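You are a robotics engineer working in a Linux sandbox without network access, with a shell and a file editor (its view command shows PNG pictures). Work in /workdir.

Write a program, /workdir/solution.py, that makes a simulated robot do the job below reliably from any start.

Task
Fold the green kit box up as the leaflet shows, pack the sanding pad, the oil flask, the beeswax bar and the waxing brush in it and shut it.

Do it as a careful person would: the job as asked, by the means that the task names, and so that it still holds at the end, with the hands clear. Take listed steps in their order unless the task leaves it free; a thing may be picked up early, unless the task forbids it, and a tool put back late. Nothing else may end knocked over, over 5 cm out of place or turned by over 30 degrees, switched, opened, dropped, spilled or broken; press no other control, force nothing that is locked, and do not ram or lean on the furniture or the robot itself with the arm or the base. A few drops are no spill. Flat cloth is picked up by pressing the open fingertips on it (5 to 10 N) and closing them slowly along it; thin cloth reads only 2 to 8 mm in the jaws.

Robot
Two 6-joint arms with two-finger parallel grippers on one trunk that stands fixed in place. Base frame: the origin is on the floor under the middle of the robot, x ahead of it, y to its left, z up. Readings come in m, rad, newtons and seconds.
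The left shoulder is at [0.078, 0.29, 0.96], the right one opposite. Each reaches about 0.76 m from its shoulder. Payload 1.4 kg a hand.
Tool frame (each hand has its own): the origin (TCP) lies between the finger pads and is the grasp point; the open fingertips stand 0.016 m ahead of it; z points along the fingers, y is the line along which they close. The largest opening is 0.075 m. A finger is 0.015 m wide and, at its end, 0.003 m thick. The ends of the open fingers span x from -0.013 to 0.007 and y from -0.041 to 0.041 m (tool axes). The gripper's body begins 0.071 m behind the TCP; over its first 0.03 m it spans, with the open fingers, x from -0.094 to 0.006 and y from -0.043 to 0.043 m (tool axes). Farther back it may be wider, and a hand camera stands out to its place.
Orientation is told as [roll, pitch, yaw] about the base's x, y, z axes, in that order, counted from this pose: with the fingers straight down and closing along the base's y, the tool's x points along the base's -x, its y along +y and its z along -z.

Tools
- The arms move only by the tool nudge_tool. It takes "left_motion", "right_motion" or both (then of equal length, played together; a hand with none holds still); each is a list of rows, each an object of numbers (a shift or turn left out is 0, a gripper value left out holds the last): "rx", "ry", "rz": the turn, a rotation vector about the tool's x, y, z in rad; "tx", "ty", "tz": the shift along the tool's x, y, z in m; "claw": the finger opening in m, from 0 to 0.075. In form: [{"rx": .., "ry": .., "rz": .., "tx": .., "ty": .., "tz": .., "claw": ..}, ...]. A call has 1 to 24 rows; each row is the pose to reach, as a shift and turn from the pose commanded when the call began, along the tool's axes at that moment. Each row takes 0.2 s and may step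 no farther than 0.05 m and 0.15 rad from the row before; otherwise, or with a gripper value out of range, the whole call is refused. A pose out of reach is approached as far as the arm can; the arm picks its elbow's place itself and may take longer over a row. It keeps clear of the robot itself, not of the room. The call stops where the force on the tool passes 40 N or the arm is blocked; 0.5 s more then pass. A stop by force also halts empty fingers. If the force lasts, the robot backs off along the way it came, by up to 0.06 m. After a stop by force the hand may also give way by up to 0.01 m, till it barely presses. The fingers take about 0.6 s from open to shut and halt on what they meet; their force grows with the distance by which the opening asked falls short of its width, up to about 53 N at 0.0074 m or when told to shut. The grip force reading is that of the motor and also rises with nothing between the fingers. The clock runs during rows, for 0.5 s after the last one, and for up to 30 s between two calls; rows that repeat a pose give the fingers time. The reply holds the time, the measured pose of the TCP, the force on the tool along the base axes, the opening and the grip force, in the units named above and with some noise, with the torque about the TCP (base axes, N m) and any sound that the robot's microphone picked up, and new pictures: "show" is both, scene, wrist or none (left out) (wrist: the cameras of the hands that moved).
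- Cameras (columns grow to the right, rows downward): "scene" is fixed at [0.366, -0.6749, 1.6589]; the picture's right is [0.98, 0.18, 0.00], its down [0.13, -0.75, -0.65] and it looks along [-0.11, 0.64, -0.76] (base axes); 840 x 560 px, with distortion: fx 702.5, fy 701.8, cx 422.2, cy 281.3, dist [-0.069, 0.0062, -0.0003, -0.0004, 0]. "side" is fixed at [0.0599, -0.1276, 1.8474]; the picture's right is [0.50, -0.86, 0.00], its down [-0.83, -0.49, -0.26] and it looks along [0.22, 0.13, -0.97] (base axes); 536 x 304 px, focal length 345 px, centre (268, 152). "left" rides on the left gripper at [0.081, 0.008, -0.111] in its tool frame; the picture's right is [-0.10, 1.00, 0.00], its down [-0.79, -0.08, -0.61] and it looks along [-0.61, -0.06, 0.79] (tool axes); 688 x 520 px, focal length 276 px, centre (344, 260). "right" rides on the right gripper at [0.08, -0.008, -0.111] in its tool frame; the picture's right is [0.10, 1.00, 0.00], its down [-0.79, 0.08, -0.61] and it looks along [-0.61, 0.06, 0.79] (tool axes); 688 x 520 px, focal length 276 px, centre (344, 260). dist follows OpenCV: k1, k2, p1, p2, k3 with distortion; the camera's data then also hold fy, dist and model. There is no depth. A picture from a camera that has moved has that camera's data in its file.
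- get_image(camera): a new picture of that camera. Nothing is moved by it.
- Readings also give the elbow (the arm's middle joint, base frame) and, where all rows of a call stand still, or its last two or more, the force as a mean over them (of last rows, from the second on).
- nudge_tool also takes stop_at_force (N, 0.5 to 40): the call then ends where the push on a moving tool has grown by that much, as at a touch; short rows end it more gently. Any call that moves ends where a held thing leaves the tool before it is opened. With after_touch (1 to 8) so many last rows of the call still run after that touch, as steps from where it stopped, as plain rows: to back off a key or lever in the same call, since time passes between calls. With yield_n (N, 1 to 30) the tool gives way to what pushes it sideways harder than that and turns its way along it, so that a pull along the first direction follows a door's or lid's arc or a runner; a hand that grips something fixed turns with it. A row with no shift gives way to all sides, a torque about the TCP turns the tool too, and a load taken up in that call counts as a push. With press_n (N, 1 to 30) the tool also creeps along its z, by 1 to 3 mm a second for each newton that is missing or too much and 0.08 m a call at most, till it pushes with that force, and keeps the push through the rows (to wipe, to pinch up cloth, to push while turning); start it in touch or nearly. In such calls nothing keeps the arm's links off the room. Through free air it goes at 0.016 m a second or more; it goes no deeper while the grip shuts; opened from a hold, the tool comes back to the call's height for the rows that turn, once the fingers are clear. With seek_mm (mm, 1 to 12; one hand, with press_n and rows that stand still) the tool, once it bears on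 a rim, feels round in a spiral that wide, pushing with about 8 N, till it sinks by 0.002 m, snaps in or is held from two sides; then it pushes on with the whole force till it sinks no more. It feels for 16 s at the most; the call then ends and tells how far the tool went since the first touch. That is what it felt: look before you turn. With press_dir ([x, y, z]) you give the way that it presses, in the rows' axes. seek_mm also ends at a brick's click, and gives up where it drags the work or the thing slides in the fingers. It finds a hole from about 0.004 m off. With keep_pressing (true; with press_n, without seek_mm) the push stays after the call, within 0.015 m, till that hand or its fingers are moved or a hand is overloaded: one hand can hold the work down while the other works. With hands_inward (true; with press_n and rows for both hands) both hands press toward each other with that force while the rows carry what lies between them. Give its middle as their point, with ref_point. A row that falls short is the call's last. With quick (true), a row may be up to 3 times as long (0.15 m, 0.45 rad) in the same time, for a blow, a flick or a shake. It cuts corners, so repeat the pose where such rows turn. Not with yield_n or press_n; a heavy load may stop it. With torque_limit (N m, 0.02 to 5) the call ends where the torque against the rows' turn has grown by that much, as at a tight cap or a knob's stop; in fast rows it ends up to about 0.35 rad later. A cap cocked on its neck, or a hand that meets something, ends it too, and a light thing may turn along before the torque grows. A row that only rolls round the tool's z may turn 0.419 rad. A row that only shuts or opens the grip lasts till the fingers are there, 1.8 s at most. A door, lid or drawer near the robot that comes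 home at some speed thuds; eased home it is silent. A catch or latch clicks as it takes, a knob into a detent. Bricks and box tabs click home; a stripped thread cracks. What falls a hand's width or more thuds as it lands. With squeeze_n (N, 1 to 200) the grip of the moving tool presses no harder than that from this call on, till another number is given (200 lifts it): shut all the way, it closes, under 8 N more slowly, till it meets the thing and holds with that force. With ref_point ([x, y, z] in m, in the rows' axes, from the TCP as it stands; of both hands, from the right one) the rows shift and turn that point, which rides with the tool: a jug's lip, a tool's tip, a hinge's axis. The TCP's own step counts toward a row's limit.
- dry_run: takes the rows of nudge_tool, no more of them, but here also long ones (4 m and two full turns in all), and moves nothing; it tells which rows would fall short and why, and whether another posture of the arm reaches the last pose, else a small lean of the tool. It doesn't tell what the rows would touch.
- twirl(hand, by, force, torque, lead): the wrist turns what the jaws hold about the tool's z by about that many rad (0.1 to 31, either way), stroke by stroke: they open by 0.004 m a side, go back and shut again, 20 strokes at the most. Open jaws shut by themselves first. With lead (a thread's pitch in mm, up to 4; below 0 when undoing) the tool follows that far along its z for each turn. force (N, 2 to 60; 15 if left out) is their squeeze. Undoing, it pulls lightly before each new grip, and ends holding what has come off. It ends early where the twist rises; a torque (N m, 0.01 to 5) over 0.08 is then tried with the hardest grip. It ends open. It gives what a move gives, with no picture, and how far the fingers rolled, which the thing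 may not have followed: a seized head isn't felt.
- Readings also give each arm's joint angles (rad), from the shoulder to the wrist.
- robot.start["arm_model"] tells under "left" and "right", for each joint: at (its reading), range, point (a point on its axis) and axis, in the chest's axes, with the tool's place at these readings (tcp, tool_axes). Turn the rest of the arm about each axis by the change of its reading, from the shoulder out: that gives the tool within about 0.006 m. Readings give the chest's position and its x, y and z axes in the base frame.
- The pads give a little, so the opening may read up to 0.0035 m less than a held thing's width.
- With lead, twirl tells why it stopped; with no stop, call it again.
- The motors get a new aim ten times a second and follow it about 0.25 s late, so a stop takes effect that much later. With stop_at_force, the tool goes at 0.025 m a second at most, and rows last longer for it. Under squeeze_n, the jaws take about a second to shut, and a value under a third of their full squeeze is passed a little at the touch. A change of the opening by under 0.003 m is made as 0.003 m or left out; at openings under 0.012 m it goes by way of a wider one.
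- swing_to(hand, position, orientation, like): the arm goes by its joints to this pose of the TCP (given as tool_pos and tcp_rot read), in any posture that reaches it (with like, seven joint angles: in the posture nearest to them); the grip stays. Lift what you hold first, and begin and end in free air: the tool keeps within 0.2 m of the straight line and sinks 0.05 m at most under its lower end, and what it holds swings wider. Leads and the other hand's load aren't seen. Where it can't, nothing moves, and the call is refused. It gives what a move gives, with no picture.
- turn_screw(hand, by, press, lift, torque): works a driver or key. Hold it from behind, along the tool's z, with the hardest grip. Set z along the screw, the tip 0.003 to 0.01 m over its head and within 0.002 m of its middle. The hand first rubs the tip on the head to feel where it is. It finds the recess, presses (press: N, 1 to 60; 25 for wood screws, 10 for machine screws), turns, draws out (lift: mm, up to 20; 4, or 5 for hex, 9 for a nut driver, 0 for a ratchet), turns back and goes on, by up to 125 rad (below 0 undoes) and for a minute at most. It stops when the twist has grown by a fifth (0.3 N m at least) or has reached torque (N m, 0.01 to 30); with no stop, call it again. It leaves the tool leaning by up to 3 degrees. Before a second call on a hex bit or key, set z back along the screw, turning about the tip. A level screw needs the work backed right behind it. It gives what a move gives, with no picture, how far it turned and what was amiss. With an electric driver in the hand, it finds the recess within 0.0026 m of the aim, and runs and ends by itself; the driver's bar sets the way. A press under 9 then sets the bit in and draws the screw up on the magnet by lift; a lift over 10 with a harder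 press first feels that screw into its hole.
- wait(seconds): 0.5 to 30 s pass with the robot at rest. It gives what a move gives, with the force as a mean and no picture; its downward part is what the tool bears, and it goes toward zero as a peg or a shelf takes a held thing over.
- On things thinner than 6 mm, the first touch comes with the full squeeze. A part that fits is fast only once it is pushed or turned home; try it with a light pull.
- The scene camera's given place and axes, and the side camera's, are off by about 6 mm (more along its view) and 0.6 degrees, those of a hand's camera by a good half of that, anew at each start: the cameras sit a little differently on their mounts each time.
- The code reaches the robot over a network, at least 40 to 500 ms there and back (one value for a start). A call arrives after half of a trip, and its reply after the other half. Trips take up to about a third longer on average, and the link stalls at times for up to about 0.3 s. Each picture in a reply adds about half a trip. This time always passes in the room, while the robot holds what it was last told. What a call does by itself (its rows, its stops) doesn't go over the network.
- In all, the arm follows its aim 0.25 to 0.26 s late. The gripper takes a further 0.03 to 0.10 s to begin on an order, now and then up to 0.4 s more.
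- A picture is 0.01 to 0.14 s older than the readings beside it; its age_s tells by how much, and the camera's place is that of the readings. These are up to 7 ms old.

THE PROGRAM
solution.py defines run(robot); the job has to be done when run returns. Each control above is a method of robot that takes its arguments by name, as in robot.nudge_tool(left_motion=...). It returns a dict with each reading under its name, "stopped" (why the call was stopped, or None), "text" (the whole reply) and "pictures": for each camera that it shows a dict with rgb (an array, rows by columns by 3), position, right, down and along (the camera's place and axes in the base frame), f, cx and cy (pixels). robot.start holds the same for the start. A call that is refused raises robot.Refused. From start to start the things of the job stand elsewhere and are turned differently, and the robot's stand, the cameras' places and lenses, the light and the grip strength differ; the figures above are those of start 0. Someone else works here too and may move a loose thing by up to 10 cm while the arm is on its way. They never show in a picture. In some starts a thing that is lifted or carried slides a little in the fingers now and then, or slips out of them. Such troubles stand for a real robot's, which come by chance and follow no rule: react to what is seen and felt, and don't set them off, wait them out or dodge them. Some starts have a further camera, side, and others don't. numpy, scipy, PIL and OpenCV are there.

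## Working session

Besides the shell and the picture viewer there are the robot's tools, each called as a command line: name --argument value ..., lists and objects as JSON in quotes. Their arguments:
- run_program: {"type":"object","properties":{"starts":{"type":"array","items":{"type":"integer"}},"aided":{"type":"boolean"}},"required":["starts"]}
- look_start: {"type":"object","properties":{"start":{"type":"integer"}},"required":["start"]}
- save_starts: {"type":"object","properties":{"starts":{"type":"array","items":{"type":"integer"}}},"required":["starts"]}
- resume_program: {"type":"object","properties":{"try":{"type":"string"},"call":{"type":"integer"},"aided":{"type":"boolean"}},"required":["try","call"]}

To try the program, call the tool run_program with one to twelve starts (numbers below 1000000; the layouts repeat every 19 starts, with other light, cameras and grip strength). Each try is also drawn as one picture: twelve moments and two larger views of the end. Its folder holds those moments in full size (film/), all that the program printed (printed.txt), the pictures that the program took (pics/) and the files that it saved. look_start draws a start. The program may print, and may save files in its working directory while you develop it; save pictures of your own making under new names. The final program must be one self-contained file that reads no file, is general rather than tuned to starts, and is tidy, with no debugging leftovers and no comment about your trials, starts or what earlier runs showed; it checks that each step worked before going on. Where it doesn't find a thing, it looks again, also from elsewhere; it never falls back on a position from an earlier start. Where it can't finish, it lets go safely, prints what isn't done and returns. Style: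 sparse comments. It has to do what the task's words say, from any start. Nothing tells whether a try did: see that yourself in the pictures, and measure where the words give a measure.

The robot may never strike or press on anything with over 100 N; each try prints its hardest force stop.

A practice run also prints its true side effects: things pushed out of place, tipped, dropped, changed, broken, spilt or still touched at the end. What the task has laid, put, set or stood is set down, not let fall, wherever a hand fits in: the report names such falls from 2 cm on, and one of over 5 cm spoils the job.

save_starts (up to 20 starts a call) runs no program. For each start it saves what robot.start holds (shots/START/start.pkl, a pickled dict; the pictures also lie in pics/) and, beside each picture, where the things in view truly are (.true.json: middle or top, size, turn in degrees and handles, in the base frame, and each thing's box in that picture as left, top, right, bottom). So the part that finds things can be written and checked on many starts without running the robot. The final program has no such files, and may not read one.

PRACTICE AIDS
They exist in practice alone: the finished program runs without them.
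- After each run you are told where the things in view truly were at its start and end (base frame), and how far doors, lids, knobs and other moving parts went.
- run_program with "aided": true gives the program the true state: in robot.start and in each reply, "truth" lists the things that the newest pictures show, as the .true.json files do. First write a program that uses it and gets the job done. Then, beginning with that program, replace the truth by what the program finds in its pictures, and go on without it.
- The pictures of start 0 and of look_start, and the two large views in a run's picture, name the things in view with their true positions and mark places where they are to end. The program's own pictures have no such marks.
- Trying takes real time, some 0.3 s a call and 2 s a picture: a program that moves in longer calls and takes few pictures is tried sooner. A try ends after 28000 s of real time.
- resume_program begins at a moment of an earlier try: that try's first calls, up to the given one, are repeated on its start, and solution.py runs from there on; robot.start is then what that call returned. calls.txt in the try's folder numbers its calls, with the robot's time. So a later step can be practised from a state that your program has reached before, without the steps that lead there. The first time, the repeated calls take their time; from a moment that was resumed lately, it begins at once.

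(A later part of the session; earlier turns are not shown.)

```bash
cd /workdir && cat src/pack.py src/place.py
```

```text
# ---------------------------------------------------------------- packing
ROOM = np.array([(-0.085, -0.072), (0.085, 0.06)])  # of the tray's floor, clear of where the wings and the flap come down
BERTHS = [(x, y) for y in (0.022, -0.031) for x in (0.04, -0.04)]
SQUEEZE = 28


def corners(name, F):
    return apply(F, list(product(*zip(ITEMS[name].low, ITEMS[name].high))))


def is_packed(rig, name):
    p = apply(inv(rig.box.pose), corners(name, rig.items[name]))[:, :2]
    return (p > ROOM[0]).all() and (p < ROOM[1]).all()


def filling(name, F):
    """The item as spheres."""
    item = ITEMS[name]
    pts = list(product(np.linspace(-1, 1, 5) * (item.high[0] - 0.008), np.linspace(-1, 1, 3) * (item.high[1] - 0.008), [0.01]))
    return np.c_[apply(F, pts), np.full(len(pts), 0.009)]


def berths(rig, name):
    """Free places in the tray, each with a dislike: those of two rows of two, else any other, else on top of the rest."""
    floor = rig.box.pose @ frame(p=CARD * EZ)
    rows = [(-20 * y, floor @ frame(p=(x, y, 0))) for x, y in BERTHS]
    others = [(2.0, floor @ frame(turn(EZ, yaw), (x, y, 0))) for x, y, yaw in product(np.linspace(-0.06, 0.06, 7), np.linspace(-0.045, 0.035, 6), (0, 90))]
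    for places in (rows, others):
        places = [(dislike, F) for dislike, F in places if rig.item_gaps(filling(name, F)).min() > 0.001
                  and (np.abs(apply(inv(floor), corners(name, F))[:, :2] - ROOM.mean(0)) < np.diff(ROOM, axis=0) / 2 - 0.004).all()]
        if places:
            return places[:8]
    return [(0.0, F @ frame(p=ITEMS[under].height * EZ)) for under, F in rig.items.items() if under != name and is_packed(rig, under)]


def way_stations(rig):
    """Free places on the table."""
    wall, places = rig.leaflet[0, 3], []
    for x, y in product(np.arange(wall - DEPTH + 0.06, wall - 0.05, 0.04), np.arange(rig.span[0], rig.span[1] - 0.04, 0.04)):
        column = np.array([(x, y, TABLE + z, 0.04) for z in np.arange(0.01, 0.15, 0.03)])
        if min(rig.box.gaps(column).min(), rig.item_gaps(column).min()) > 0.015:
            places += [frame(turn(EZ, yaw), (x, y, TABLE)) for yaw in range(0, 180, 45)]
    return places


def grip_pose(name, grip):
    """The hand's pose in the item's frame, and the item's width between the jaws."""
    item, (yaw, pitch, roll) = ITEMS[name], grip
    width, middle = (item.width, item.middle) if yaw % 180 == 0 else (item.length, 0.0)
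    T = at_point(turn(EZ, yaw) @ DOWN @ turn(EY, pitch) @ turn(EX, roll), (middle, 0, 0.01), (-0.001, 0, 0.008))
    return shifted(T, EZ * (0.003 - apply(T, finger_points(width + 0.008, 0))[:, 2].min())), width


def taking(name, F, grip, lift=0.0, room=0.022):
    T, width = grip_pose(name, grip)
    return Step(shifted(F @ T, lift * EZ), min(OPEN, width + room), exempt=0.012)


def leaving(name, hand, grip, place, lift=0.0, slip=0.0):
    """Where the reach asks for it, the hand leans toward its arm, and the item comes down on an edge."""
    G, flip, lean = place
    own, width = grip_pose(name, grip)
    own = shifted(own, -slip * EX)
    F = frame(turn(unit(np.cross(EZ, BASES[hand] - G[:3, 3])), lean) @ G[:3, :3] @ turn(EZ, flip), G[:3, 3])
    lowest = min(corners(name, F)[:, 2].min(), apply(F @ own, finger_points(width + 0.008, 0))[:, 2].min() - 0.002)
    return Step(shifted(F @ own, (G[2, 3] - lowest + lift) * EZ), min(OPEN, width + 0.01), exempt=0.012, spare=0.005)


class Porter:
    """Weighs the ways to carry an item. A plan is a hand, its grip and a place."""

    def __init__(self, rig, name):
        self.rig, self.name = rig, name
        self.rivals = {hand: rig.swept(other(hand), [Step(home_pose(other(hand)))]) for hand in HANDS}
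        self.across = [((pitch / 25) ** 2 + (roll / 4.5) ** 2 + rig.tries * rig.dice.random(), (yaw, pitch, roll))
                       for yaw, pitch, roll in product((0, 180), (0, 12, -12, 22, -22, 30, -30, -40), (0, 10, -10))]
        self.lengthwise = [(10 + (pitch / 25) ** 2 + rig.tries * rig.dice.random(), (yaw, pitch, 0))
                           for yaw, pitch in product((90, 270), (0, 15, -15, 30, -30, 40, -40, -50, -60)) if ITEMS[name].length < 0.069]

    def setting(self, places):
        """Gives for a hand and its grip the best of these places, and its cost."""
        options = [(dislike + (lean / 11) ** 2, (G, flip, lean)) for dislike, G in places for flip in (0, 180) for lean in (0, 13, 25)]
        return cache(lambda hand, grip: self.rig.choose(hand, options, lambda place: [leaving(self.name, hand, grip, place, lift) for lift in (0, 0.045)],
                                                        self.rivals[hand], 30))

    def is_open(self, F, grip):
        """Whether the fingers get down to the item without any card coming between them."""
        above, down = (taking(self.name, F, grip, lift) for lift in (0.08, 0.003))
        return not any(pierces(self.rig.box, [above.T, down.T], width) for width in (0, down.claw / 2, down.claw + 0.008))

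    def best(self, F, grips, setting, ceiling):
        plan = None
        for hand, (dislike, grip) in product(HANDS[::-1], sorted(grips)):
            cost = dislike + self.rig.cost(hand, [taking(self.name, F, grip)], self.rivals[hand], ceiling - dislike)
            if cost < ceiling and self.is_open(F, grip) and cost + setting(hand, grip)[1] < ceiling and setting(hand, grip)[0]:
                ceiling, plan = cost + setting(hand, grip)[1], (hand, grip, setting(hand, grip)[0])
        return ceiling, plan

    def to_tray(self):
        """The cost and the plan of getting the item into the tray, or else to where it can be taken there from."""
        rig, name = self.rig, self.name
        F, into_tray = rig.items[name], self.setting(berths(rig, name))
        cost, plan = self.best(F, self.across, into_tray, 18 + 8 * rig.tries)
        if cost > 6.5:
            level = [option for option in self.across if option[1][2] == 0]
            stations = [(self.best(G, level, into_tray, min(12, cost - 3)), G) for G in way_stations(rig)]
            stations = [(onward + 2, G) for (onward, found), G in stations if found]
            cost, plan = min((cost, plan), self.best(F, self.across + self.lengthwise, self.setting(stations), cost), key=lambda pair: pair[0])
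        if plan: say(f'{plan[0][0]} carry {name}', plan[1], (apply(inv(rig.box.pose), plan[2][0][:3, 3])[:2] * 1000).round(), plan[2][1:], f'cost {cost:.1f}')
        return cost, plan

    def aside(self, goal):
        """The plan that gets the item well away from where the box is to lie."""
        box, places = self.rig.box.moved(goal), []
        for G in way_stations(self.rig):
            room = box.gaps(filling(self.name, G)).min()
            if room > 0.03:
                places.append((max(0, 0.07 - room) / 0.015 + ((G[0, 3] - 0.38) / 0.1) ** 2, G))
        cost, plan = self.best(self.rig.items[self.name], self.across, self.setting(places), 18)
        if plan: say(f'{plan[0][0]} carry {self.name} aside', plan[1], (plan[2][0][:2, 3] * 1000).round(), plan[2][1:], f'cost {cost:.1f}')
        return plan


def draw_nearer(rig, name):
    """Hooks the shut fingers over an item that can't be gripped where it lies, and draws it toward the arm."""
    item, hand = ITEMS[name], HANDS[int(rig.items[name][1, 3] < 0)]

    def hooked(option, drawn=0.0, lift=0.0, down=0.0):
        aside, swing, lean, roll, over = option
        F = rig.items[name]
        home = deg(np.arctan2(*(BASES[hand] - F[:3, 3])[1::-1]))
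        way, R = turn(EZ, home + aside) @ EX, turn(EZ, home + swing) @ turn(EY, lean) @ turn(EZ, roll) @ DOWN
        rim = (item.high[:2] / (np.abs(way @ F[:3, :2]) + 1e-6)).min() * (over > 0)
        own = (0.004 if R[2, 0] < 0 else -0.003, 0, TIP_Z - over)
        return Step(at_point(R, F[:3, 3] + (item.height + lift) * EZ + (drawn - rim) * way, own), 0.0, -down * (EZ - 0.4 * way * (drawn > 0)), own)

    def free(option):
        path = [shifted(rig.items[name], hooked(option, drawn).T[:3, 3] - hooked(option).T[:3, 3]) for drawn in (0.03, 0.06, 0.09)]
        return all(min(rig.item_gaps(filling(name, F)).min(), rig.box.gaps(filling(name, F)).min(), F[0, 3] - rig.leaflet[0, 3] + DEPTH - 0.05) > 0 for F in path)

    options = [((aside / 20) ** 2 + (swing / 25) ** 2 + (lean / 50) ** 2 + 4 * (not over) + rig.tries * rig.dice.random(), (aside, swing, lean, roll, over))
               for aside, swing, lean, roll, over in product((0, 20, -20, 40, -40), (0, 15, -15), (20, 35, 45, 53, 61), range(0, 360, 45), (0.011, 0))]
    option, cost = rig.choose(hand, [pair for pair in options if free(pair[1])], lambda o: [hooked(o, 0, 0.02), hooked(o, 0, 0, 5), hooked(o, 0.09)])
    if option is None:
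        raise Setback(f'no way to get at the {name}')
    say(f'{hand[0]} draw {name}', option, f'cost {cost:.1f}')
    rig.worker = hand
    rig.park(other(hand))
    rig.travel(hand, hooked(option, 0, 0.03).T, 0.0)
    see_items(rig, hand, [name], 3.5)
    rig.follow(hand, [hooked(option, 0, lift) for lift in (0.02, 0.008, 0.003)], limit=2)
    rig.send({hand: [hooked(option, 0, 0, down) for down in (2, 4, 5)] + [hooked(option, drawn, 0, 5) for drawn in np.arange(0.005, 0.091, 0.007)]})
    rig.trace(hand, hooked(option, 0.09))
    rig.ease(hand, [hooked(option, 0.088, lift) for lift in (0, 0.01, 0.03, 0.05)], rows=4)
    rig.items[name] = shifted(rig.items[name], hooked(option, 0.085).T[:3, 3] - hooked(option).T[:3, 3])


def pick_up(rig, name, hand, grip):
    """Grips the item, and tells whether it lay the other way round than thought."""
    arm, item, planned = rig.arms[hand], ITEMS[name], rig.items[name]
    rig.park(other(hand))
    above = taking(name, planned, grip, 0.04)
    rig.travel(hand, above.T, above.claw)
    for lift in (0.022, None):
        seen = see_items(rig, hand, [name], 3.5).get(name)
        if seen is None and lift:
            raise Setback(f'the {name} is not where it was')
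        if seen is not None:
            backward = seen[:3, 0] @ planned[:3, 0] < 0
            F = seen @ item.reversed if backward else seen
        if np.linalg.norm(F[:3, 3] - planned[:3, 3]) > 0.03 or F[:3, 0] @ planned[:3, 0] < 0.95:
            raise Setback(f'the {name} has moved')
        if lift:
            rig.follow(hand, [taking(name, F, grip, lift)] * 2, limit=3)
    rig.follow(hand, [taking(name, F, grip, lift) for lift in (0.012, 0.003, 0)], limit=2)
    rig.trace(hand, taking(name, F, grip))
    if (tip_of(arm.pose) - tip_of(arm.goal))[2] > 0.008:
        raise Setback(f'a finger has come down on the {name}')
    rig.send({hand: [Step(arm.goal, 0.0)]}, rest=2, squeeze_n=SQUEEZE)
    rig.ease(hand, [Step(arm.goal)], rows=2)
    say('  grip', round(arm.width * 1000), arm.grip)
    if arm.width < 0.008:
        raise Setback(f'the jaws missed the {name}')
    rig.carrying = hand, apply(inv(arm.goal), filling(name, F)[1::3, :3])
    return backward


def look_past(rig, name, hand, grip, backward):
    """Looks at the box past the item in the hand. Gives by how much that lies farther along itself than the grip was meant."""
    item, picture, C = ITEMS[name], rig.pictures(hand)[0], rig.sight.camera(hand)
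    F = rig.arms[hand].pose @ inv(grip_pose(name, grip)[0])
    ends = item.reversed if backward else np.eye(4)
    match = Match(picture, C, rig.box, item, F, colours(picture))
    slip = max(np.arange(-0.02, 0.021, 0.002), key=lambda slip: match.score(F @ frame(p=slip * EX) @ ends) * (1 - 20 * slip ** 2))
    slip = slip * (match.fit(F @ frame(p=slip * EX) @ ends) > 0.15 and grip[0] % 180 == 0) + ends[0, 3]
    say(f'  slip {slip * 1000:.0f} fit {match.fit(F @ frame(p=(slip - ends[0, 3]) * EX) @ ends):.2f}', rig.true_slip(name, F))
    picture.hide(C, filling(name, F @ frame(p=slip * EX)), 0.006)
    rig.sight.loosen(0.002)
    if rig.sight.fit(picture) < 0.6 and not rig.look('scene', 'side') and find_box(rig, rig.pictures('scene', 'side') + [picture]) < 0.6:
        raise Setback('the box is not where it was')
    return slip


def set_down(rig, name, hand, grip, backward, place):
    def check():
        if arm.width < 0.008:
            raise Setback(f'the {name} has slipped out')

    arm, home = rig.arms[hand], inv(rig.box.pose) @ place[0]
    rig.send({hand: [Step(rig.raised(hand, arm.goal, height)) for height in (0.015, 0.03, 0.05)]})
    check()
    rig.travel(hand, rig.raised(hand, leaving(name, hand, grip, place).T, 0.09))
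    check()
    slip = look_past(rig, name, hand, grip, backward)
    if np.abs(home[:2, 3]).max() < 0.07:
        place = rig.box.pose @ home, *place[1:]
    if np.linalg.norm((tip_of(arm.goal) - tip_of(leaving(name, hand, grip, place).T))[:2]) > 0.05:
        rig.travel(hand, rig.raised(hand, leaving(name, hand, grip, place).T, 0.09))
    steps = [Step(leaving(name, hand, grip, place, lift, slip).T) for lift in (0.055, 0.035, 0.015, 0.004, 0)]
    rig.follow(hand, [step for step in steps if arm.joints_for(step.T)[1] < -0.003] or steps[-1:], limit=3)
    rig.trace(hand, steps[-1])
    check()
    if (tip_of(arm.pose) - tip_of(arm.goal))[2] > 0.016:
        raise Setback(f'the {name} does not go down')
    rig.carrying, rig.items[name] = None, place[0] @ frame(turn(EZ, place[1] + 180 * backward))
    rig.send({hand: [Step(arm.goal, arm.width + 0.012)]}, rest=2, squeeze_n=200)
    rig.ease(hand, [Step(rig.raised(hand, arm.goal, height)) for height in (0.012, 0.03, 0.05, 0.07)], rows=4)
    rig.wanted = None
    see_items(rig, hand, [name], 2)


def carry(rig, name, hand, grip, place):
    rig.worker = hand
    backward = pick_up(rig, name, hand, grip)
    back = rig.items[name] @ frame(turn(EZ, 180 * backward)), 0, 0
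    for goal in (place, place, back, back):
        try:
            return set_down(rig, name, hand, grip, backward, goal)
        except Setback as why:
            if not rig.carrying or rig.arms[hand].width < 0.008:
                raise
            say('SETBACK', why)
            rig.ease(hand, [Step(rig.arms[hand].goal)], rows=2)
    raise Setback(f'could not set the {name} down')


def make_room(rig):
    """Puts an item aside that keeps the box from a much better place."""
    let_go(rig)
    for rig.tries in range(3):
        rig.wanted = None
        now, trials = best_place(rig)[0], []
        for rig.wanted in ITEMS if now > 4 else ():
            trials.append((*best_place(rig), rig.wanted))
        cost, goal, rig.wanted = min(trials, key=lambda trial: trial[0], default=(now, None, None))
        plan = cost < now - 3 and goal is not None and Porter(rig, rig.wanted).aside(goal)
        if not plan:
            break
        try:
            carry(rig, rig.wanted, *plan)
        except Setback as why:
            say('SETBACK', why)
            rig.rise(rig.worker)
            find_items(rig, ITEMS)
    rig.wanted = None


def make_way(rig):
    """Draws the box away from an item that lies too near it to be gripped."""
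    packed = {name: inv(rig.box.pose) @ rig.items.pop(name) for name in ITEMS if is_packed(rig, name)}
    rig.wanted = None
    try:
        square_up(rig, 30)
    finally:
        rig.items.update({name: rig.box.pose @ F for name, F in packed.items()})


def pack(rig):
    let_go(rig)
    failures, unsure, cramped = dict.fromkeys(ITEMS, 0), list(ITEMS), set()
    for _ in range(22):
        try:
            find_items(rig, unsure)
            unsure = []
            if all(is_packed(rig, name) for name in ITEMS):
                look_down_at(rig, HANDS[int(rig.box.pose[1, 3] < 0)], rig.box.pose[:3, 3])
                see_items(rig, rig.worker, ITEMS)
            loose = [name for name in ITEMS if not is_packed(rig, name)]
            if not loose:
                return
            name = rig.wanted = min(loose, key=lambda name: (failures[name], -rig.items[name][1, 3]))
            rig.tries, unsure = failures[name], [name]
            failures[name] += 1
            cost, plan = Porter(rig, name).to_tray()
            if cost > 8 and rig.box.gaps(filling(name, rig.items[name])).min() < 0.05 and name not in cramped:
                cramped.add(name)
                make_way(rig)
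            elif plan:
                carry(rig, name, *plan)
                unsure = []
            elif rig.tries or len(loose) == 1:
                draw_nearer(rig, name)
            else:
                unsure = []
        except Setback as why:
            say('SETBACK', why)
            rig.rise(rig.worker)
        rig.wanted = None
    raise Trouble('could not pack the ' + ', the '.join(name for name in ITEMS if not is_packed(rig, name)))


# ---------------------------------------------------------------- laying the blank straight
def rim(box, names=NAMES):
    """Points along the cut edges, as spheres just over the table."""
    pts = np.vstack([apply(box.frames[name], EDGE_AT[EDGE_PANEL == NAMES.index(name)]) for name in names])
    return np.c_[pts[:, :2], np.full(len(pts), TABLE + 0.009), np.zeros(len(pts))]


def slid(start, goal, share):
    middle = frame(p=(0, -0.06, 0))
    return between(start @ middle, goal @ middle, share) @ inv(middle)


def best_place(rig, shyness=4):
    """How awkward the best pose of the box is for the arms, of those clear of the things around, and that pose; None if it lies well enough."""
    start, own = rig.box.pose, rig.box.moved(np.eye(4))
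    edge, wall = rig.leaflet[0, 3] - DEPTH, rig.leaflet[0, 3]
    facing, tray = np.sign(start[0, 0]), rig.box.angles['front wall'] > 45
    ends = ((['flap'], 0.05), (['left wing', 'right wing'], 0.025)) if tray else ((['inner wall'], 0.04),)
    parts = [(rim(own, names)[::3], room) for names, room in ends]
    whole = rim(own)[::2]
    near, far, least, behind, ahead = (0.375, 0.40, 0.125, 0.115 if rig.items else 0.097, 0.18) if tray else (0.395, 0.42, 0.06, 0.085, 0.145)

    def at(pose, spheres):
        return np.c_[apply(pose, spheres[:, :3])[:, :2], spheres[:, 2:]]

    def awkward(pose):
        x, y = pose[0, 3], pose[1, 3] * facing
        return ((deg(np.arcsin(pose[1, 0])) / 5) ** 2 + (max(0, near - x, x - far) / 0.016) ** 2 + (max(0, y - 0.15) / 0.04) ** 2 + max(0, least - y) / 0.012
                + (max(0, edge + behind - x) / 0.008) ** 2 + (max(0, x + ahead - wall) / 0.008) ** 2)

    def clearances(spheres):
        return np.array([gaps_to_block(spheres, F, ITEMS[name].low, ITEMS[name].high).min() for name, F in rig.items.items() if name != rig.wanted])

    def crowded(pose):
        cost = sum(shyness * (max(0, 1 - rig.item_gaps(at(pose, pts)).min() / room)) ** 2 for pts, room in parts)
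        count = int(np.linalg.norm(at(pose, whole) - at(start, whole), axis=1).max() / 0.012) + 1
        path = np.vstack([at(slid(start, pose, t), whole) for t in np.arange(1, count + 1) / count])
        beyond = max(0, path[:, 1].max() - rig.span[1], path[:, 0].max() - max(wall - 0.01, at(start, whole)[:, 0].max()))
        bumps = np.maximum(0, np.minimum(0.008, clearances(at(start, whole))) - clearances(path))
        return cost + (beyond / 0.01) ** 2 + ((bumps / 0.004) ** 2).sum()

    poses = [frame(turn(EZ, 90 - 90 * facing + yaw), (x, start[1, 3] + dy, TABLE))
             for yaw, x, dy in product((0, 4, -4, 8, -8, 13, -13), np.arange(0.34, 0.47, 0.0125), np.arange(-0.105, 0.11, 0.015))]
    best, pick = awkward(start) + crowded(start) - 2.5, None
    for dislike, pose in sorted(((awkward(pose) + 5 * np.linalg.norm(pose[:3, 3] - start[:3, 3]), pose) for pose in poses), key=lambda pair: pair[0]):
        if dislike >= best:
            break
        best, pick = min((best, pick), (dislike + crowded(pose), pose), key=lambda pair: pair[0])
    return best, pick


def slide(rig, goal):
    """Takes a standing wall between the jaws and draws the box over the table by it."""
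    def held(option, share, claw=0.0, lift=0.0):
        name, along, lean, flip = option
        now = rig.box.moved(slid(rig.box.pose, goal, share))
        F = now.frames[name]
        R = tool(F[:3, :3] @ turn(EZ, lean) @ -EX, y=flip * F[:3, 2])
        return Step(shifted(at_point(R, apply(F, (0.028, along, 0.0035 * (name == 'front wall'))), (0.002, 0, TIP_Z)), lift * EZ), claw, box=now)

    walls = [name for name in ('front wall', *SIDES) if rig.box.angles[name] > 65]
    options = [((along / 0.04) ** 2 + (lean / 22) ** 2, (name, along, lean, flip))
               for name, along, lean, flip in product(walls, (0, 0.035, -0.035), (0, 15, -15, 28, -28), (1, -1))]
    hand, option = assign(rig, 'shift the box', options, lambda o: [held(o, share, 0.032, lift) for share in (0, 1) for lift in (0, 0.03)])
    approach(rig, hand, lambda: held(option, 0, lift=0.04).T, 0.032)
    rig.follow(hand, [held(option, 0, 0.032, lift) for lift in (0.015, 0)], limit=2)
    rig.send({hand: [held(option, 0, claw) for claw in (0.022, 0.014, 0.007, 0)]}, rest=1, squeeze_n=200)
    count = len(line(held(option, 0).T, held(option, 1).T, 0.008, 0.03))
    rig.send({hand: [held(option, share, lift=0.004) for share in np.linspace(0, 1, count + 1)]})
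    rig.follow(hand, [held(option, 1)], limit=2)
    rig.trace(hand, held(option, 1))
    rig.ease(hand, [held(option, 1, 0.032, lift) for lift in (0, 0, 0, 0.012, 0.03, 0.055)], rows=6)
    rig.sight.x[Sight.BOX:Sight.BOX + 3] = goal[0, 3], goal[1, 3], np.arctan2(goal[1, 0], goal[0, 0])


def square_up(rig, shyness=4):
    for rig.tries in range(2):
        _, goal = best_place(rig, shyness)
        if goal is None:
            return
        say('GOAL', goal[:2, 3] * 1000, deg(np.arctan2(goal[1, 0], goal[0, 0])).round(), rig.status())
        let_go(rig)
        try:
            slide(rig, goal)
        except Setback as why:
            say('SETBACK', why)
            rig.clear()
        rig.sight.loosen(0.01)
        if not rig.look('scene', rig.worker):
            seek_box(rig)
        if rig.box.angles['front wall'] < 65:
            inspect(rig, [any_angle(name, 100, 50) for name in SIDES if rig.box.angles[name] > 50])
```

```bash
cd /workdir && cat src/rig.py; cat src/p1.py src/p2.py
```

```text
# ---------------------------------------------------------------- moving
HOPELESS = 60


class Trouble(Exception):
    pass


class Setback(Trouble):
    pass


class Step:
    """A pose of the hand, with its opening, the force that it pushes with, and the box as it then stands.

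    Where the work can give way in one direction only, that is its normal, and load is the force expected along it.
    The fingers may touch the work for the exempt length from their tips; the rest should keep some more room if spare is given.
    """

    def __init__(self, T, claw=None, push=np.zeros(3), point=(0, 0, TIP_Z), box=None, normal=None, load=0.0, exempt=0.05, spare=0.0):
        self.T, self.claw, self.push, self.point, self.box = T, claw, push, point, box
        self.normal, self.load, self.exempt, self.spare = normal, load, exempt, spare


def tip_of(T):
    return apply(T, (0, 0, TIP_Z))


def stand_gap(spheres):
    return gaps_to_block(spheres[:-5], np.eye(4), (-0.3, -0.5, 0), (0.15, 0.5, 0.89)).min() - 0.026


def pierces(box, poses, width):
    """Whether a finger goes through the card on its way along the poses."""
    tips = np.array([apply(T, [(0.002, side * width / 2, z) for side in (1, -1) for z in (TIP_Z, -0.01, -0.04)]) for T in poses])
    return first_hit(box, tips[:-1].reshape(-1, 3), tips[1:].reshape(-1, 3), -1).min() < 1


def other(hand):
    return HANDS[hand == 'left']


class Rig:
    def __init__(self, robot):
        self.robot, self.reply = robot, robot.start
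        self.arms = {hand: Arm(hand, robot.start) for hand in HANDS}
        self.sight = Sight(self.arms, robot.start['pictures'])
        self.leaflet = frame(p=(2, 0, 0))
        self.span = self.carrying = self.wanted = None
        self.items = {}
        self.clicks = 0
        self.holder = self.holding = self.held = None
        self.worker, self.tries = 'right', 0
        self.dice = np.random.default_rng(0)

    def note(self, reply):
        self.reply = reply
        for arm in self.arms.values():
            arm.read(reply)
        self.clicks += reply['text'].count('click')

    @property
    def box(self):
        return self.sight.box

    def pictures(self, *cameras):
        out = []
        for name in cameras:
            if name in HANDS or name in self.sight.mounts:
                data = self.robot.get_image(camera=name)['pictures'][name]
                if name in HANDS:
                    self.arms[name].q = ik(name, cam_pose(data) @ inv(self.arms[name].mount))[0]
                out.append(self.sight.prepare(name, data))
                if name in HANDS and name != self.holder:
                    self.sight.drift(name)
                    self.sight.see_fingers(out[-1])
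        return out

    def look(self, *cameras):
        """Brings the estimate up to date; False if the box isn't seen where it should be."""
        return max(self.sight.fit(picture) for picture in self.pictures(*cameras)) > 0.6

    def send(self, paths, rest=0, again=3, may_stop=False, **options):
        """Plays the steps of one or both hands; after a harmless stop it takes them up again. False if it may stop, and did."""
        if not all(self.arms[hand].reaches(step.T) for hand, path in paths.items() for step in path):
            raise Setback('a pose is out of reach')
        rows, origins, first = [], [], {hand: self.arms[hand].cmd for hand in paths}
        last = first
        for i in range(max(map(len, paths.values())) + rest):
            steps = {hand: path[min(i, len(path) - 1)] for hand, path in paths.items()}
            goal = {hand: self.arms[hand].command(step) for hand, step in steps.items()}
            parts = max(len(line(last[hand], goal[hand], 0.048, 0.145)) for hand in paths)
            rows += [{hand: (between(last[hand], goal[hand], (j + 1) / parts), steps[hand].claw) for hand in paths} for j in range(parts)]
            last, origins = goal, origins + [i] * parts
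        for k in range(0, len(rows), 24):
            motions = {hand + '_motion': self.arms[hand].rows([row[hand] for row in rows[k:k + 24]]) for hand in paths}
            try:
                reply = self.robot.nudge_tool(**motions, **options)
            except self.robot.Refused as why:
                for arm in self.arms.values():
                    arm.resync(self.reply)
                raise Setback(why)
            self.note(reply)
            if reply['stopped']:
                for arm in self.arms.values():
                    arm.resync(reply)
                stop = re.search(r'row (\d+) \((\w+) hand\): (the held thing left)?', reply['stopped'])
                harmless = again and stop and (stop[3] and not self.carrying or stop[2] == self.holder and again > 2)
                if not (harmless or may_stop):
                    self.holder = None
                    raise Setback(reply['stopped'])
                if self.holder and self.holder not in paths:
                    self.hold_again()
                if not harmless:
                    return False
                done = origins[min(k + int(stop[1]), len(rows)) - 1]
                return self.send({hand: path[done:] or path[-1:] for hand, path in paths.items()}, max(rest, 1), again - 1, may_stop, **options)
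            short = re.search(r'(\w+) hand out of reach.*?row (\d+).*?short by ([\d.]+) m and ([\d.]+) rad', reply['text'])
            if short:
                end, by = k + int(short[2]) - 1, float(short[3]) + 0.2 * float(short[4])
                for hand in paths:
                    A, B = rows[end - 1][hand][0] if end else first[hand], rows[end][hand][0]
                    whole = np.linalg.norm(B[:3, 3] - A[:3, 3]) + 0.2 * np.linalg.norm(logm(A[:3, :3].T @ B[:3, :3]))
                    self.arms[hand].cmd = between(B, A, min(1.0, by / (whole + 1e-9)) * (hand == short[1]))
                if by > 0.03 or not again or short[1] == self.holder:
                    raise Setback(f'the {short[1]} hand fell short of a pose')
                self.reset(short[1])
                left = {hand: path[origins[end] + 1:] for hand, path in paths.items() if path[origins[end] + 1:]}
                return not left or self.send(left, rest, again - 1, may_stop, **options)
        for hand in paths:
            if np.linalg.norm(tip_of(self.arms[hand].pose) - tip_of(self.arms[hand].goal)) > 0.04:
                raise Setback(f'the {hand} hand did not go where it was told')
        return True

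    def hold_again(self):
        """A stop takes the push off both hands. Where the holder is stopped in pressing again, it presses less."""
        step = self.holding
        for share in (1, 0.9, 0.75, 0.6):
            if self.send({self.holder: [Step(step.T, 0.0, step.push * share * part, step.point) for part in (0.4, 0.75, 1)]}, again=0, may_stop=True):
                return

    def reset(self, hand):
        """Gives the arm's aim anew, as a pose in the room."""
        position, turned = self.reply[hand + '_tool_pos'], self.reply[hand + '_tcp_rot']
        try:
            reply = self.robot.swing_to(hand=hand, position=list(position), orientation=list(turned), like=list(self.reply[hand + '_joint angles']))
        except self.robot.Refused:
            return
        for name in HANDS if reply['stopped'] else [hand]:
            self.arms[name].resync(reply if reply['stopped'] else self.reply)
        self.note(reply)

    def withdraw(self, hand, by=0.04, claw=None, rise=1):
        """Draws the hand up and back."""
        T = self.arms[hand].goal
        way = unit(rise * EZ - T[:3, 2])
        self.send({hand: [Step(self.raised(hand, shifted(T, d * way), 0), claw) for d in np.arange(1, 4) * by / 3]})

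    def rise(self, hand):
        """Lets go and lifts the hand straight up."""
        arm, self.carrying = self.arms[hand], None
        with suppress(Setback):
            self.send({hand: [Step(arm.goal, max(0.03, arm.width + 0.012))]}, rest=2, squeeze_n=200)
            self.ease(hand, [Step(self.raised(hand, arm.goal, height)) for height in (0.02, 0.04, 0.06, 0.08)], rows=2)
        self.reset(hand)

    def clear(self):
        """Takes both hands away from the work, whatever they were at."""
        order = sorted(HANDS, key=lambda hand: hand == self.holder)
        self.holder, self.carrying, self.wanted, self.sight.tipped = None, None, None, False
        for hand in order:
            arm = self.arms[hand]
            arm.bias, arm.fade, arm.aim = np.zeros(6), np.zeros(6), arm.q
            with suppress(Setback):
                self.send({hand: [Step(arm.goal, arm.width + 0.012 if arm.width > 0.0008 else None)]}, rest=2, squeeze_n=200)
                self.withdraw(hand, 0.06)
        for hand in order:
            for _ in range(3):
                with suppress(Setback):
                    self.reset(hand)
                    self.travel(hand, home_pose(hand))
                    break

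    def move(self, hand, T, claw=None, step=0.03, **options):
        self.send({hand: [Step(P, claw) for P in line(self.arms[hand].goal, T, step)]}, **options)

    def follow(self, hand, steps, limit=14.0, gain=0.7, patience=0, along=(), till=lambda: False):
        """Goes step by step against a load, making up for what the soft joints fall short. With patience, a step that lags is repeated harder.

        The other hand's steps may go along. It ends early once till holds.
        """
        arm = self.arms[hand]
        free, extra = arm.bias, 0.0
        for i, step in enumerate(steps):
            aim = apply(step.T, step.point)
            way = unit(aim - apply(arm.goal, step.point) + 1e-9) if step.normal is None else step.normal
            for left in range(patience, -1, -1):
                if step.normal is not None:
                    force = np.clip(0.7 * step.load + extra, 0, limit)
                    arm.bias = free + arm.yielding(arm.q, force * way, step.point)
                self.send({hand: [step], **({other(hand): [along[i]]} if along else {})})
                self.trace(hand, step)
                along and self.trace(other(hand), along[i])
                behind, give = (aim - apply(arm.pose, step.point)) @ way, arm.yielding(arm.q, way, step.point)
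                more = gain * behind / (give ** 2 @ STIFFNESS)
                again = left and behind > 0.004
                boost = max(0.0, 0.8 - more) if again else 0.0
                if step.normal is None:
                    arm.bias = arm.bias + boost * give
                    again = arm.make_up(gain, limit) and again
                else:
                    extra, again = force - 0.7 * step.load + more + boost, again and force < limit
                if not again:
                    break
            if till():
                return

    def trace(self, hand, step):
        pass

    def ease(self, hand, steps, rows=5, along=(), **options):
        """Goes through the steps while giving up what follow has made up. The other hand's steps may go along."""
        arm = self.arms[hand]
        arm.fade = arm.bias / rows
        self.send({hand: steps, **dict(along)}, max(0, rows - len(steps)), **options)
        arm.bias, arm.fade = np.zeros(6), np.zeros(6)

    # ------------------------------------------------------------ choosing how to hold the hand
    def spheres(self, hand):
        """Where the arm is, and where it is told to be."""
        arm = self.arms[hand]
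        return arm_spheres(hand, arm.pose, arm.width, arm.q), arm_spheres(hand, arm.cmd, arm.width, ik(hand, arm.cmd)[0])

    def step_spheres(self, hand, step, q):
        arm = self.arms[hand]
        width = arm.width if step.claw is None else step.claw
        real, force = arm_spheres(hand, step.T, width, q), step.push + (0 if step.normal is None else step.load * step.normal)
        if not force.any():
            return real, real, 0.0
        offsets = arm.yielding(q, force, step.point)
        overload = arm.overload(q, offsets)
        aim = q + offsets / max(1.0, overload)
        beyond = np.maximum(np.maximum(Q_LOW - aim, aim - Q_HIGH), 0).max()
        return real, arm_spheres(hand, fk(hand, aim), width, aim), (max(0, overload - 0.8) / 0.25) ** 2 + (beyond / 0.05) ** 2

    def swept(self, hand, steps):
        real, told, _ = zip(*(self.step_spheres(hand, step, self.arms[hand].joints_for(step.T)[0]) for step in steps))
        return np.vstack(real), np.vstack(told)

    def reach_cost(self, hand, T):
        q, short = self.arms[hand].joints_for(T)
        over = np.maximum(np.maximum(Q_LOW - q, q - Q_HIGH) + rad(12), 0) / rad(6)
        return (over ** 4).sum() + (max(0, short + 0.04) / 0.018) ** 4, q

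    def room_cost(self, hand, step, q, rival, free=False):
        """How near the arm comes to the furniture, the work, the other arm and its own strength; free: the fingertips count too."""
        S, told, strain = self.step_spheres(hand, step, q)
        box = step.box or self.box
        want = np.clip(0.2 * SETBACK - 0.006, 0.015 if free else -1, 0.025)
        near = (SETBACK > step.exempt) | free
        gaps = {'table': (S[:, 2] - S[:, 3] - TABLE - want)[near],
                'leaflet': gaps_to_block(S, self.leaflet, (0, -0.2, 0), (0.05, 0.23, 0.31)) - np.maximum(want, 0.004),
                'stand': 2 * min(stand_gap(S), stand_gap(told) - 0.004),
                'box': (box.gaps(S) - want * 0.7 - step.spare)[near],
                'items': self.item_gaps(S) - np.maximum(want * 0.7, 0.002) - step.spare / 2}
        if rival:
            gaps['arm'] = min(gaps_between(S, rival[0]).min() - 0.016, gaps_between(told, rival[1]).min() - 0.026)
        if free and self.carrying and self.carrying[0] == hand:
            load = np.c_[apply(step.T, self.carrying[1]), np.full(len(self.carrying[1]), 0.015)]
            gaps['load'] = np.minimum(box.gaps(load), self.item_gaps(load)) - step.spare
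        self.tight = {name: np.min(gap) for name, gap in gaps.items()}
        return strain + sum((max(0, -gap) / 0.006) ** 3 for gap in self.tight.values())

    def item_gaps(self, spheres):
        return np.min([np.ones(len(spheres))] + [gaps_to_block(spheres, F, ITEMS[name].low, ITEMS[name].high)
                                                 for name, F in self.items.items() if name != self.wanted], 0)

    def cost(self, hand, steps, rival, ceiling=np.inf, free=False):
        reach = [self.reach_cost(hand, step.T) for step in steps]
        worst = max(c for c, _ in reach) + sum(np.abs(a[1] - b[1]).max() > 2.5 for a, b in zip(reach, reach[1:])) * 100
        room = 0.0
        for step, (_, q) in zip(steps, reach):
            if worst + room >= ceiling:
                break
            room = max(room, self.room_cost(hand, step, q, rival, free))
        return worst + room

    def choose(self, hand, options, steps_of, rival=None, ceiling=HOPELESS, free=False):
        """Of (dislike, option) pairs, the option whose steps are best in reach and clear, and its cost."""
        best, pick = ceiling, None
        for dislike, option in sorted(options, key=lambda pair: pair[0]):
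            if dislike >= best:
                break
            cost = dislike + self.cost(hand, steps_of(option), rival, best - dislike, free)
            if cost < best:
                best, pick = cost, option
        return pick, best

    # ------------------------------------------------------------ through free air
    def joint_path(self, hand, poses):
        arm = self.arms[hand]
        qs = [arm.joints_for(T)[0] for T in poses]
        out = []
        for a, b in zip(qs, qs[1:]):
            count = int(np.abs(b - a).max() / 0.055) + 1
            out += [arm.true_pose(a + (b - a) * (i + 1) / count, np.zeros(6)) for i in range(count)]
        return out

    def raised(self, hand, T, height):
        """The pose lifted till the fingertips are that high over the table, drawn in as far as the reach needs."""
        T = shifted(T, EZ * max(0, TABLE + height - apply(T, (0, 0, TIP_Z))[2]))
        inward = unit((BASES[hand] - T[:3, 3]) * [1, 1, 0])
        for _ in range(12):
            q, short = self.arms[hand].joints_for(T)
            if short < -0.01:
                break
            T = shifted(T, 0.01 * inward)
        return self.arms[hand].true_pose(np.clip(q, Q_LOW + 0.04, Q_HIGH - 0.04), np.zeros(6))

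    def route(self, hand, T, claw):
        """The clearest of some ways to the pose: out from where the hand is, over, and in."""
        arm, rival = self.arms[hand], self.spheres(other(hand))
        here, best, opening = arm.goal, (np.inf, None), arm.width if claw is None else claw
        ways = [(height * 8 + 0.7 * by_home + 6 * (out + into), height, by_home, out, into)
                for height, by_home, out, into in product((0.08, 0.11, 0.145, 0.18, 0.23, 0.28), (0, 1, 2), (0, 0.05), (0, 0.05))]
        for dislike, height, by_home, out, into in sorted(ways):
            if dislike >= best[0] or best[0] < 3:
                break
            start, end = here @ frame(p=-out * EZ), T @ frame(p=-into * EZ)
            top, over = self.raised(hand, start, height), self.raised(hand, end, height)
            via = [self.raised(hand, home_pose(hand), height)] * (by_home == 2) + [self.raised(hand, between(top, over, 0.5) @ frame(p=-0.1 * EZ), height)] * (by_home == 1)
            legs = [self.joint_path(hand, poses) for poses in ([here] + line(here, start, 0.015) + line(start, top, 0.015), [top] + via + [over],
                                                               [over] + line(over, end, 0.015) + line(end, T, 0.015))]
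            legs = [[Step(P, claw if i else None) for P in leg] for i, leg in enumerate(legs)]
            path = [here] + [step.T for leg in legs for step in leg]
            dislike += 15 * (pierces(self.box, path[:len(legs[0]) + 1], arm.width) or pierces(self.box, path[len(legs[0]):], opening))
            cost = dislike
            for step in legs[1] + legs[0] + legs[2]:
                away = min(np.linalg.norm(tip_of(step.T) - tip_of(P)) for P in (here, T))
                step.spare = np.interp(away, (0.045, 0.1), (0, 0.016))
                room = self.room_cost(hand, step, arm.joints_for(step.T)[0], rival, away > 0.045) * (1 if away > 0.045 else 0.3)
                cost = max(cost, dislike + room + 1000 * (not arm.reaches(step.T)))
                if cost >= best[0]:
                    break
            else:
                best = cost, legs
        return best

    def park(self, hand):
        if np.linalg.norm(self.arms[hand].goal - home_pose(hand)) > 0.05:
            self.travel(hand, home_pose(hand))

    def travel(self, hand, T, claw=None):
        self.travel_cost, legs = self.route(hand, T, claw)
        steps = [Step(self.arms[hand].goal)]
        for leg, gap in zip(legs, (0.018, 0.03, 0.015)):
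            for step in leg:
                if len(line(steps[-1].T, step.T, gap, 3.3 * gap)) > 1:
                    steps.append(step)
            steps.append(leg[-1])
        self.send({hand: steps[1:] + [Step(T, claw)]})


def home_pose(hand):
    return frame(DOWN, (0.32, 0.41 if hand == 'left' else -0.38, TABLE + 0.19))


STAGES=list(zip('cal peeled sides frontears tray square2 backears back folded packed shut'.split(),[lambda g: g.blind or get_ready(g)]+[f for _,f in JOB[1:]]))
def stages(g,first,last):
    names=[n for n,_ in STAGES]
    for n,f in STAGES[names.index(first):names.index(last)+1]:
        attempt(g,f); g.mark(n)
def play(g): stages(g,'cal','shut')
SHUT_TRIES = 2
def play(g):
    g.verbose = True
    stages(g,'shut','shut')
    g.robot.wait(seconds=10); say('END', g.status())
```

```bash
cd /workdir && cat src/shut.py; cat tmp/lf.py; cat tmp/lf2.py
```

```text
# ---------------------------------------------------------------- shutting
SHUT = {'back wall': 88, 'lid': 94, 'flap': 86}
TUCKED = 113  # the flap's angle at which it clears the front wall
LID_SHAPES = ([{'back wall': wall, 'lid': lid, 'flap': 55} for wall, lid in product(range(13, 88, 10), range(0, 70, 10))]
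              + [{**SHUT, 'lid': lid, 'flap': 55 if lid < 70 else 90} for lid in (54, 60, 66, 72, 78, 83, 88)] + [SHUT])


def shut_lid(rig, span=0.07, ajar=148):
    """One hand pushes the lid over while the other holds the tray. Then that one tucks the flap in, and the lid is pressed home.

    The first hand's second finger stands behind the back wall, or the tuck would push the box away.
    """
    wall, lid, kept = (rig.box.angles[name] for name in ('back wall', 'lid', 'flap'))
    # A lid that is bent already is not pushed till the back wall stands, or its wings would sweep the ears along.
    rest, bent = wall + lid, lid > 22 and 36 < wall < 80
    start, way = max(138, 90 + lid) if bent else rest, rig.box.pose[:3, 1]

    def state(box, total, flap=kept):
        upright = min(88, wall + (total - rest) * (1 if bent else np.interp(lid, (0, 40), (0.88, 0.6))))
        return box.folded({'back wall': upright, 'lid': total - upright, 'flap': flap})

    def push(option, box, total, back=0.0, more=0.0, tucking=None, stance=None):
        along, tilt, lean, roll, least = option
        now = state(box, total)
        H, angle, normal = now.crease('lid'), now.angles['lid'], now.frames['lid'][:3, 2]
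        slant = np.clip(193 - total, least, np.interp(total, (60, 110), (tilt, 45)))
        abreast = (span * np.sin(rad(now.angles['back wall'] + slant)) - 0.003) / np.sin(rad(max(30, angle)))
        reach = np.interp(total, (45, 95, 135, 148), (0.118, 0.055, 0.055, min(abreast, span - 0.004)))
        reach, slant, claw = stance or (reach, slant, np.interp(total, (60, 100), (0, span)))
        R = hand_axes(now.crease('back wall'), -slant, lean, roll)
        side = np.sign(-R[:, 1] @ now.crease('back wall')[:3, 0])
        T, (out, _) = against(now, 'lid', R, along, PANELS['lid'].length - reach, side, back, flank=total < 65)
        moment = resistance('lid', angle, lid) - (tucking.push @ np.cross(tip_of(tucking.T) - H[:3, 3], H[:3, 1]) if tucking else 0)
        raising = resistance('back wall', now.angles['back wall'], wall) / (out + PANELS['back wall'].length * np.cos(rad(angle)))
        load = max(0.0, moment / max(out, 0.05), raising * (total < 135)) * (back <= 0)
        drag = -now.frames['lid'][:3, 0] * load * np.interp(total, (125, 145, 175), (0, 0.35, 0))  # so that the push doesn't slide the box
        forward = max(0.0, -(tucking.push + load * normal + drag) @ way) if tucking else 0.0
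        point = (0.002, side * claw / 2 * (1 - 2 * forward / (load + forward + 1e-9)), TIP_Z)
        return Step(T @ frame(p=(0, -side * claw / 2, 0)), claw, more * normal + drag + forward * way, point, now, normal, load)

    def prop(option, angle, back=0.0):
        along, _, lean, roll, _ = option
        now = rig.box.folded({'back wall': angle})
        R = hand_axes(now.crease('back wall'), -np.interp(angle, (60, 90), (25, 35)), lean, roll)
        T, _ = against(now, 'back wall', R, along, 0.016, back=back)
        return Step(T, 0.0, box=now, normal=now.frames['back wall'][:3, 2], load=(back <= 0) * resistance('back wall', angle + 1, wall) / 0.045)

    def tuck(option, total, flap, back=0.0):
        along, tilt, lean, roll = option
        now = state(rig.box, total, flap)
        T, _ = against(now, 'flap', hand_axes(now.crease('front wall'), -tilt, lean, roll), along, 0.014, back=back, flank=False)
        return Step(T, 0.0, now.frames['flap'][:3, 2] * resistance('flap', flap, kept if rest < 140 else 55) / 0.037, box=now)

    def on_rim():
        return (tip_of(rig.arms[helper].pose) - tip_of(rig.arms[helper].goal))[2] > 0.013

    def squeeze(stages):
        """Under the tuck's load the lid sinks a little, which the pushing hand allows for."""
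        tucks = [tuck(poke, total, flap) for total, flap in stages]
        totals = [total + ajar - seen - np.interp(flap, (kept, TUCKED), (0, 2)) for total, flap in stages]
        rig.arms[hand].bias = free
        rig.follow(hand, [push(option, held, total, tucking=step) for total, step in zip(totals, tucks)], limit=9, along=tucks, till=on_rim)
        return tucks[-1].push

    def look():
        rig.sight.loosen(0.006)
        rig.look('scene', helper)

    def steps_of(option):
        first = [prop(option, wall, 0.012), prop(option, 90)] if bent else [push(option, rig.box, rest, 0.012)]
        return first + [push(option, rig.box, total, more=8 * (total > 180)) for total in (45, 65, 90, 120, 150, 170, 182) if total > start]

    options = [((along / 0.03) ** 2 + ((tilt - (50 if rest > 9 else 62)) / 15) ** 2 + (lean / 25) ** 2 + (least - 23) / 8, (along, tilt, lean, roll, least))
               for along, tilt, lean, roll, least in product((0, 0.025, -0.025), (50, 40, 62), (0, 15, -15, 30, -30), (0, 180), (23, 31))]
    hand, option = assign(rig, 'shut the lid', options, steps_of)
    helper, ajar = other(hand), max(ajar, start + 2)
    options = [((along / 0.025) ** 2 + ((tilt - 40) / 15) ** 2 + (lean / 30) ** 2 + (roll % 90 != 0) * 0.3 + rig.tries * rig.dice.random(), (along, tilt, lean, roll))
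               for along, tilt, lean, roll in product((0, 0.02, -0.02), (45, 35, 25, 15), (0, 15, -15, 30, -30, 42, -42), range(0, 360, 45))]
    poke, cost = rig.choose(helper, options, lambda o: [tuck(o, ajar, kept, 0.012), tuck(o, 165, TUCKED)], rig.swept(hand, steps_of(option)[-3:-1]), 400)
    if poke is None:
        raise Setback('no way to tuck the flap in')
    say(f'{helper[0]} tuck', poke, f'cost {cost:.1f}')

    if rest < 140:
        hold_rim(rig, helper, [steps_of(option)[0]] + [push(option, rig.box, total) for total in (min(start, 130), 143)])
    approach(rig, hand, lambda: steps_of(option)[0].T, steps_of(option)[0].claw)
    if bent:
        rig.follow(hand, [prop(option, angle) for angle in np.linspace(wall, 98, 7)], limit=6)
        rig.ease(hand, [Step(shifted(prop(option, 94).T, z * EZ)) for z in (0.005, 0.012, 0.02, 0.028, 0.028)])
        stances = [(reach, 26, 0.0) for reach in (0.02, 0.03, 0.04, 0.05)] + [(0.055, 26, claw) for claw in np.linspace(0, span, 6)] + [(0.055, 35, span)]
        rig.send({hand: [push(option, rig.box, start, more=2, stance=stance) for stance in stances]})
    free = rig.arms[hand].bias
    rig.follow(hand, [push(option, rig.box, total) for total in np.r_[np.linspace(start, ajar, int((ajar - start) / 9) + 2)[1:], ajar]], limit=7)
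    rig.sight.expect({name: state(rig.box, ajar).angles[name] for name in BACK}, 4)
    let_go(rig, 0)
    rig.travel(helper, shifted(tuck(poke, ajar, kept, 0.012).T, 0.02 * way), 0.0)
    look()
    for _ in range(3):
        held, rig.arms[hand].bias = rig.box, free
        rig.follow(hand, [push(option, held, ajar)], limit=7)
        rig.sight.doubt(BACK, 2)
        look()
        if np.linalg.norm((rig.box.pose - held.pose)[:3, 3]) < 0.003:
            break
    seen = np.clip(total_of(rig, BACK), ajar - 8, ajar + 8)
    rig.follow(helper, [tuck(poke, seen, kept, back) for back in (0.012, 0.004)], limit=2)
    squeeze([(seen, flap) for flap in np.linspace(kept, TUCKED, 6)[1:]])
    rig.sight.expect({'flap': TUCKED}, 6)
    look()
    force = squeeze([(total, TUCKED) for total in np.linspace(seen, 170, 8)])
    missed, T = on_rim(), rig.arms[helper].goal
    rig.ease(helper, [Step(shifted(T, d * (way + EZ)), None, part * force) for d, part in ((0, 0.5), (0.002, 0), (0.012, 0), (0.025, 0), (0.04, 0))],
             along={hand: [push(option, held, (152 if missed else 171) + ajar - seen)]})
    if missed:
        rig.ease(hand, [push(option, held, total) for total in (146, 140)])
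        raise Setback('the flap has come down on the rim')
    rig.ease(hand, [push(option, held, total, more=more) for total, more in ((174, 3), (177, 5), (180, 7), (182, 8), (182, 9), (182, 9))])
    last = push(option, held, 182)
    rig.trace(hand, last)
    rig.send({hand: [push(option, held, 182, more=more) for more in (6, 3, 0)] + [Step(shifted(last.T, d * (EZ - 0.5 * way))) for d in (0.008, 0.02, 0.04, 0.06)]})
    rig.sight.expect(SHUT, 4)


def hold_rim(rig, hand, steps):
    """Holds the tray down, clear of the other hand's steps. The fingers' sloping backs lie across the front wall, so that they can't slip off."""
    ahead, (real, told) = deg(np.arctan2(*rig.box.pose[1::-1, 1])), rig.swept(other(hand), steps)
    options = [((along / 0.04) ** 2 + (swing / 25) ** 2 + ((lean - 40) / 8) ** 2 + rig.tries * rig.dice.random(), ('wall top', (0.018, along), ahead + swing, lean, 0))
               for along, swing, lean in product((0, 0.03, -0.03), (0, 15, -15, 30, -30, 42, -42), (40, 33, 46))]
    hold, cost = rig.choose(hand, options, lambda o: hold_steps(rig.box, o), (np.vstack([real, swept_card([step.box for step in steps])]), told), 400)
    if hold is None:
        raise Setback('no way to hold the tray')
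    say(f'{hand[0]} hold', hold, f'cost {cost:.1f}')
    take_hold(rig, hand, hold)


def press_lid(rig):
    """Presses a lid home that stands ajar with its flap inside."""
    rest = rig.box.angles['lid']

    def pressing(option, angle, down=0.0, lift=0.0):
        now = rig.box.folded({'lid': angle})
        step = hold_steps(now, option, down)[0]
        return Step(shifted(step.T, lift * EZ), 0.0, step.push, step.point, now)

    options = [pair for hand in HANDS for pair in hold_options(hand, rig.box, [('lid', (out, along)) for out in (0.11, 0.085) for along in (0, 0.03, -0.03)])]
    hand, option = assign(rig, 'press the lid', options, lambda o: [pressing(o, rest, 0, 0.015), pressing(o, 94, 12)])
    rig.travel(hand, pressing(option, rest, 0, 0.025).T, 0.0)
    rig.send({hand: [pressing(option, angle, 4) for angle in np.linspace(rest, 94, 5)] + [pressing(option, 94, down) for down in (8, 12 + 2 * rig.tries)]}, rest=1)
    rig.trace(hand, pressing(option, 94))
    rig.ease(hand, [pressing(option, 94, down) for down in (8, 4)] + [pressing(option, 94, 0, lift) for lift in (0, 0.02, 0.05)])


def see_lid(rig):
    """With the hands away, measures how the lid stands by the box's outline: from the fixed cameras, then also from near by."""
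    rig.clear()
    pictures = rig.pictures(*ALL_CAMERAS)
    rig.sight.match_outline(pictures, LID_SHAPES)
    target, hand = apply(rig.box.pose, (0, 0, 0.05)), HANDS[int(rig.box.pose[1, 3] < 0)]

    def poorness(C):
        way = unit(target - C[:3, 3]) @ rig.box.pose[:3, :3]
        return 15 * abs(way[2] + 0.6) + 6 * abs(way[1])
    with suppress(Setback):
        look_at(rig, hand, target, poorness, (0.12, 0.17))
        pictures += rig.pictures(hand, 'scene')
        rig.sight.match_outline(pictures, LID_SHAPES)
    if rig.box.angles['lid'] < 70:
        wall, lid = (rig.box.angles[name] for name in BACK)
        rig.sight.match_outline(pictures, [{'back wall': wall + a, 'lid': lid + b, 'flap': flap} for a, b, flap in product((0, 4, -4), (0, 5, -5), (55, 70, 85))])
    rig.worker = hand
    rig.checked([LID_SHAPES], 0, 0)
import pickle,numpy as np,sys,zlib,glob
sys.path.insert(0,'/workdir')
import solution as S
np.set_printoptions(precision=3,suppress=True,linewidth=170)
for d in sorted(glob.glob('/workdir/runs/05[12]_*')):
    try:
        rec,_=pickle.load(open(d+'/record.pkl','rb')); log=pickle.load(open(d+'/log.pkl','rb'))
    except Exception: continue
    if len(log)<60: continue
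    t=[x for r in rec for x in r['reply'].get('truth') or [] if x['name']=='leaflet']
    L=pickle.loads(zlib.decompress(log[50]['state']))['leaflet']
    if t:
        c=S.apply(S.inv(L),t[0]['centre']); print(d[-11:],int(d.split('start')[1])%19,t[0]['centre'],t[0].get('size'),round(t[0]['yaw']+90),round(np.degrees(np.arctan2(L[1,1],L[0,1]))-90),c, np.round(np.array(t[-1]['centre'])-t[0]['centre'],3))
import pickle,numpy as np,sys
np.set_printoptions(precision=3,suppress=True,linewidth=170)
for d in sys.argv[1:]:
    rec,_=pickle.load(open('/workdir/runs/'+d+'/record.pkl','rb')); last=None; lc=0
    for r in rec:
        for x in r['reply'].get('truth') or []:
            if x['name']=='leaflet':
                c=np.r_[x['centre'][:2],x['yaw']]
                if last is not None and np.abs((c-last)*[1,1,.003]).max()>0.003: print(d,lc,'->',r['call'],last,c)
                last=c; lc=r['call']
```

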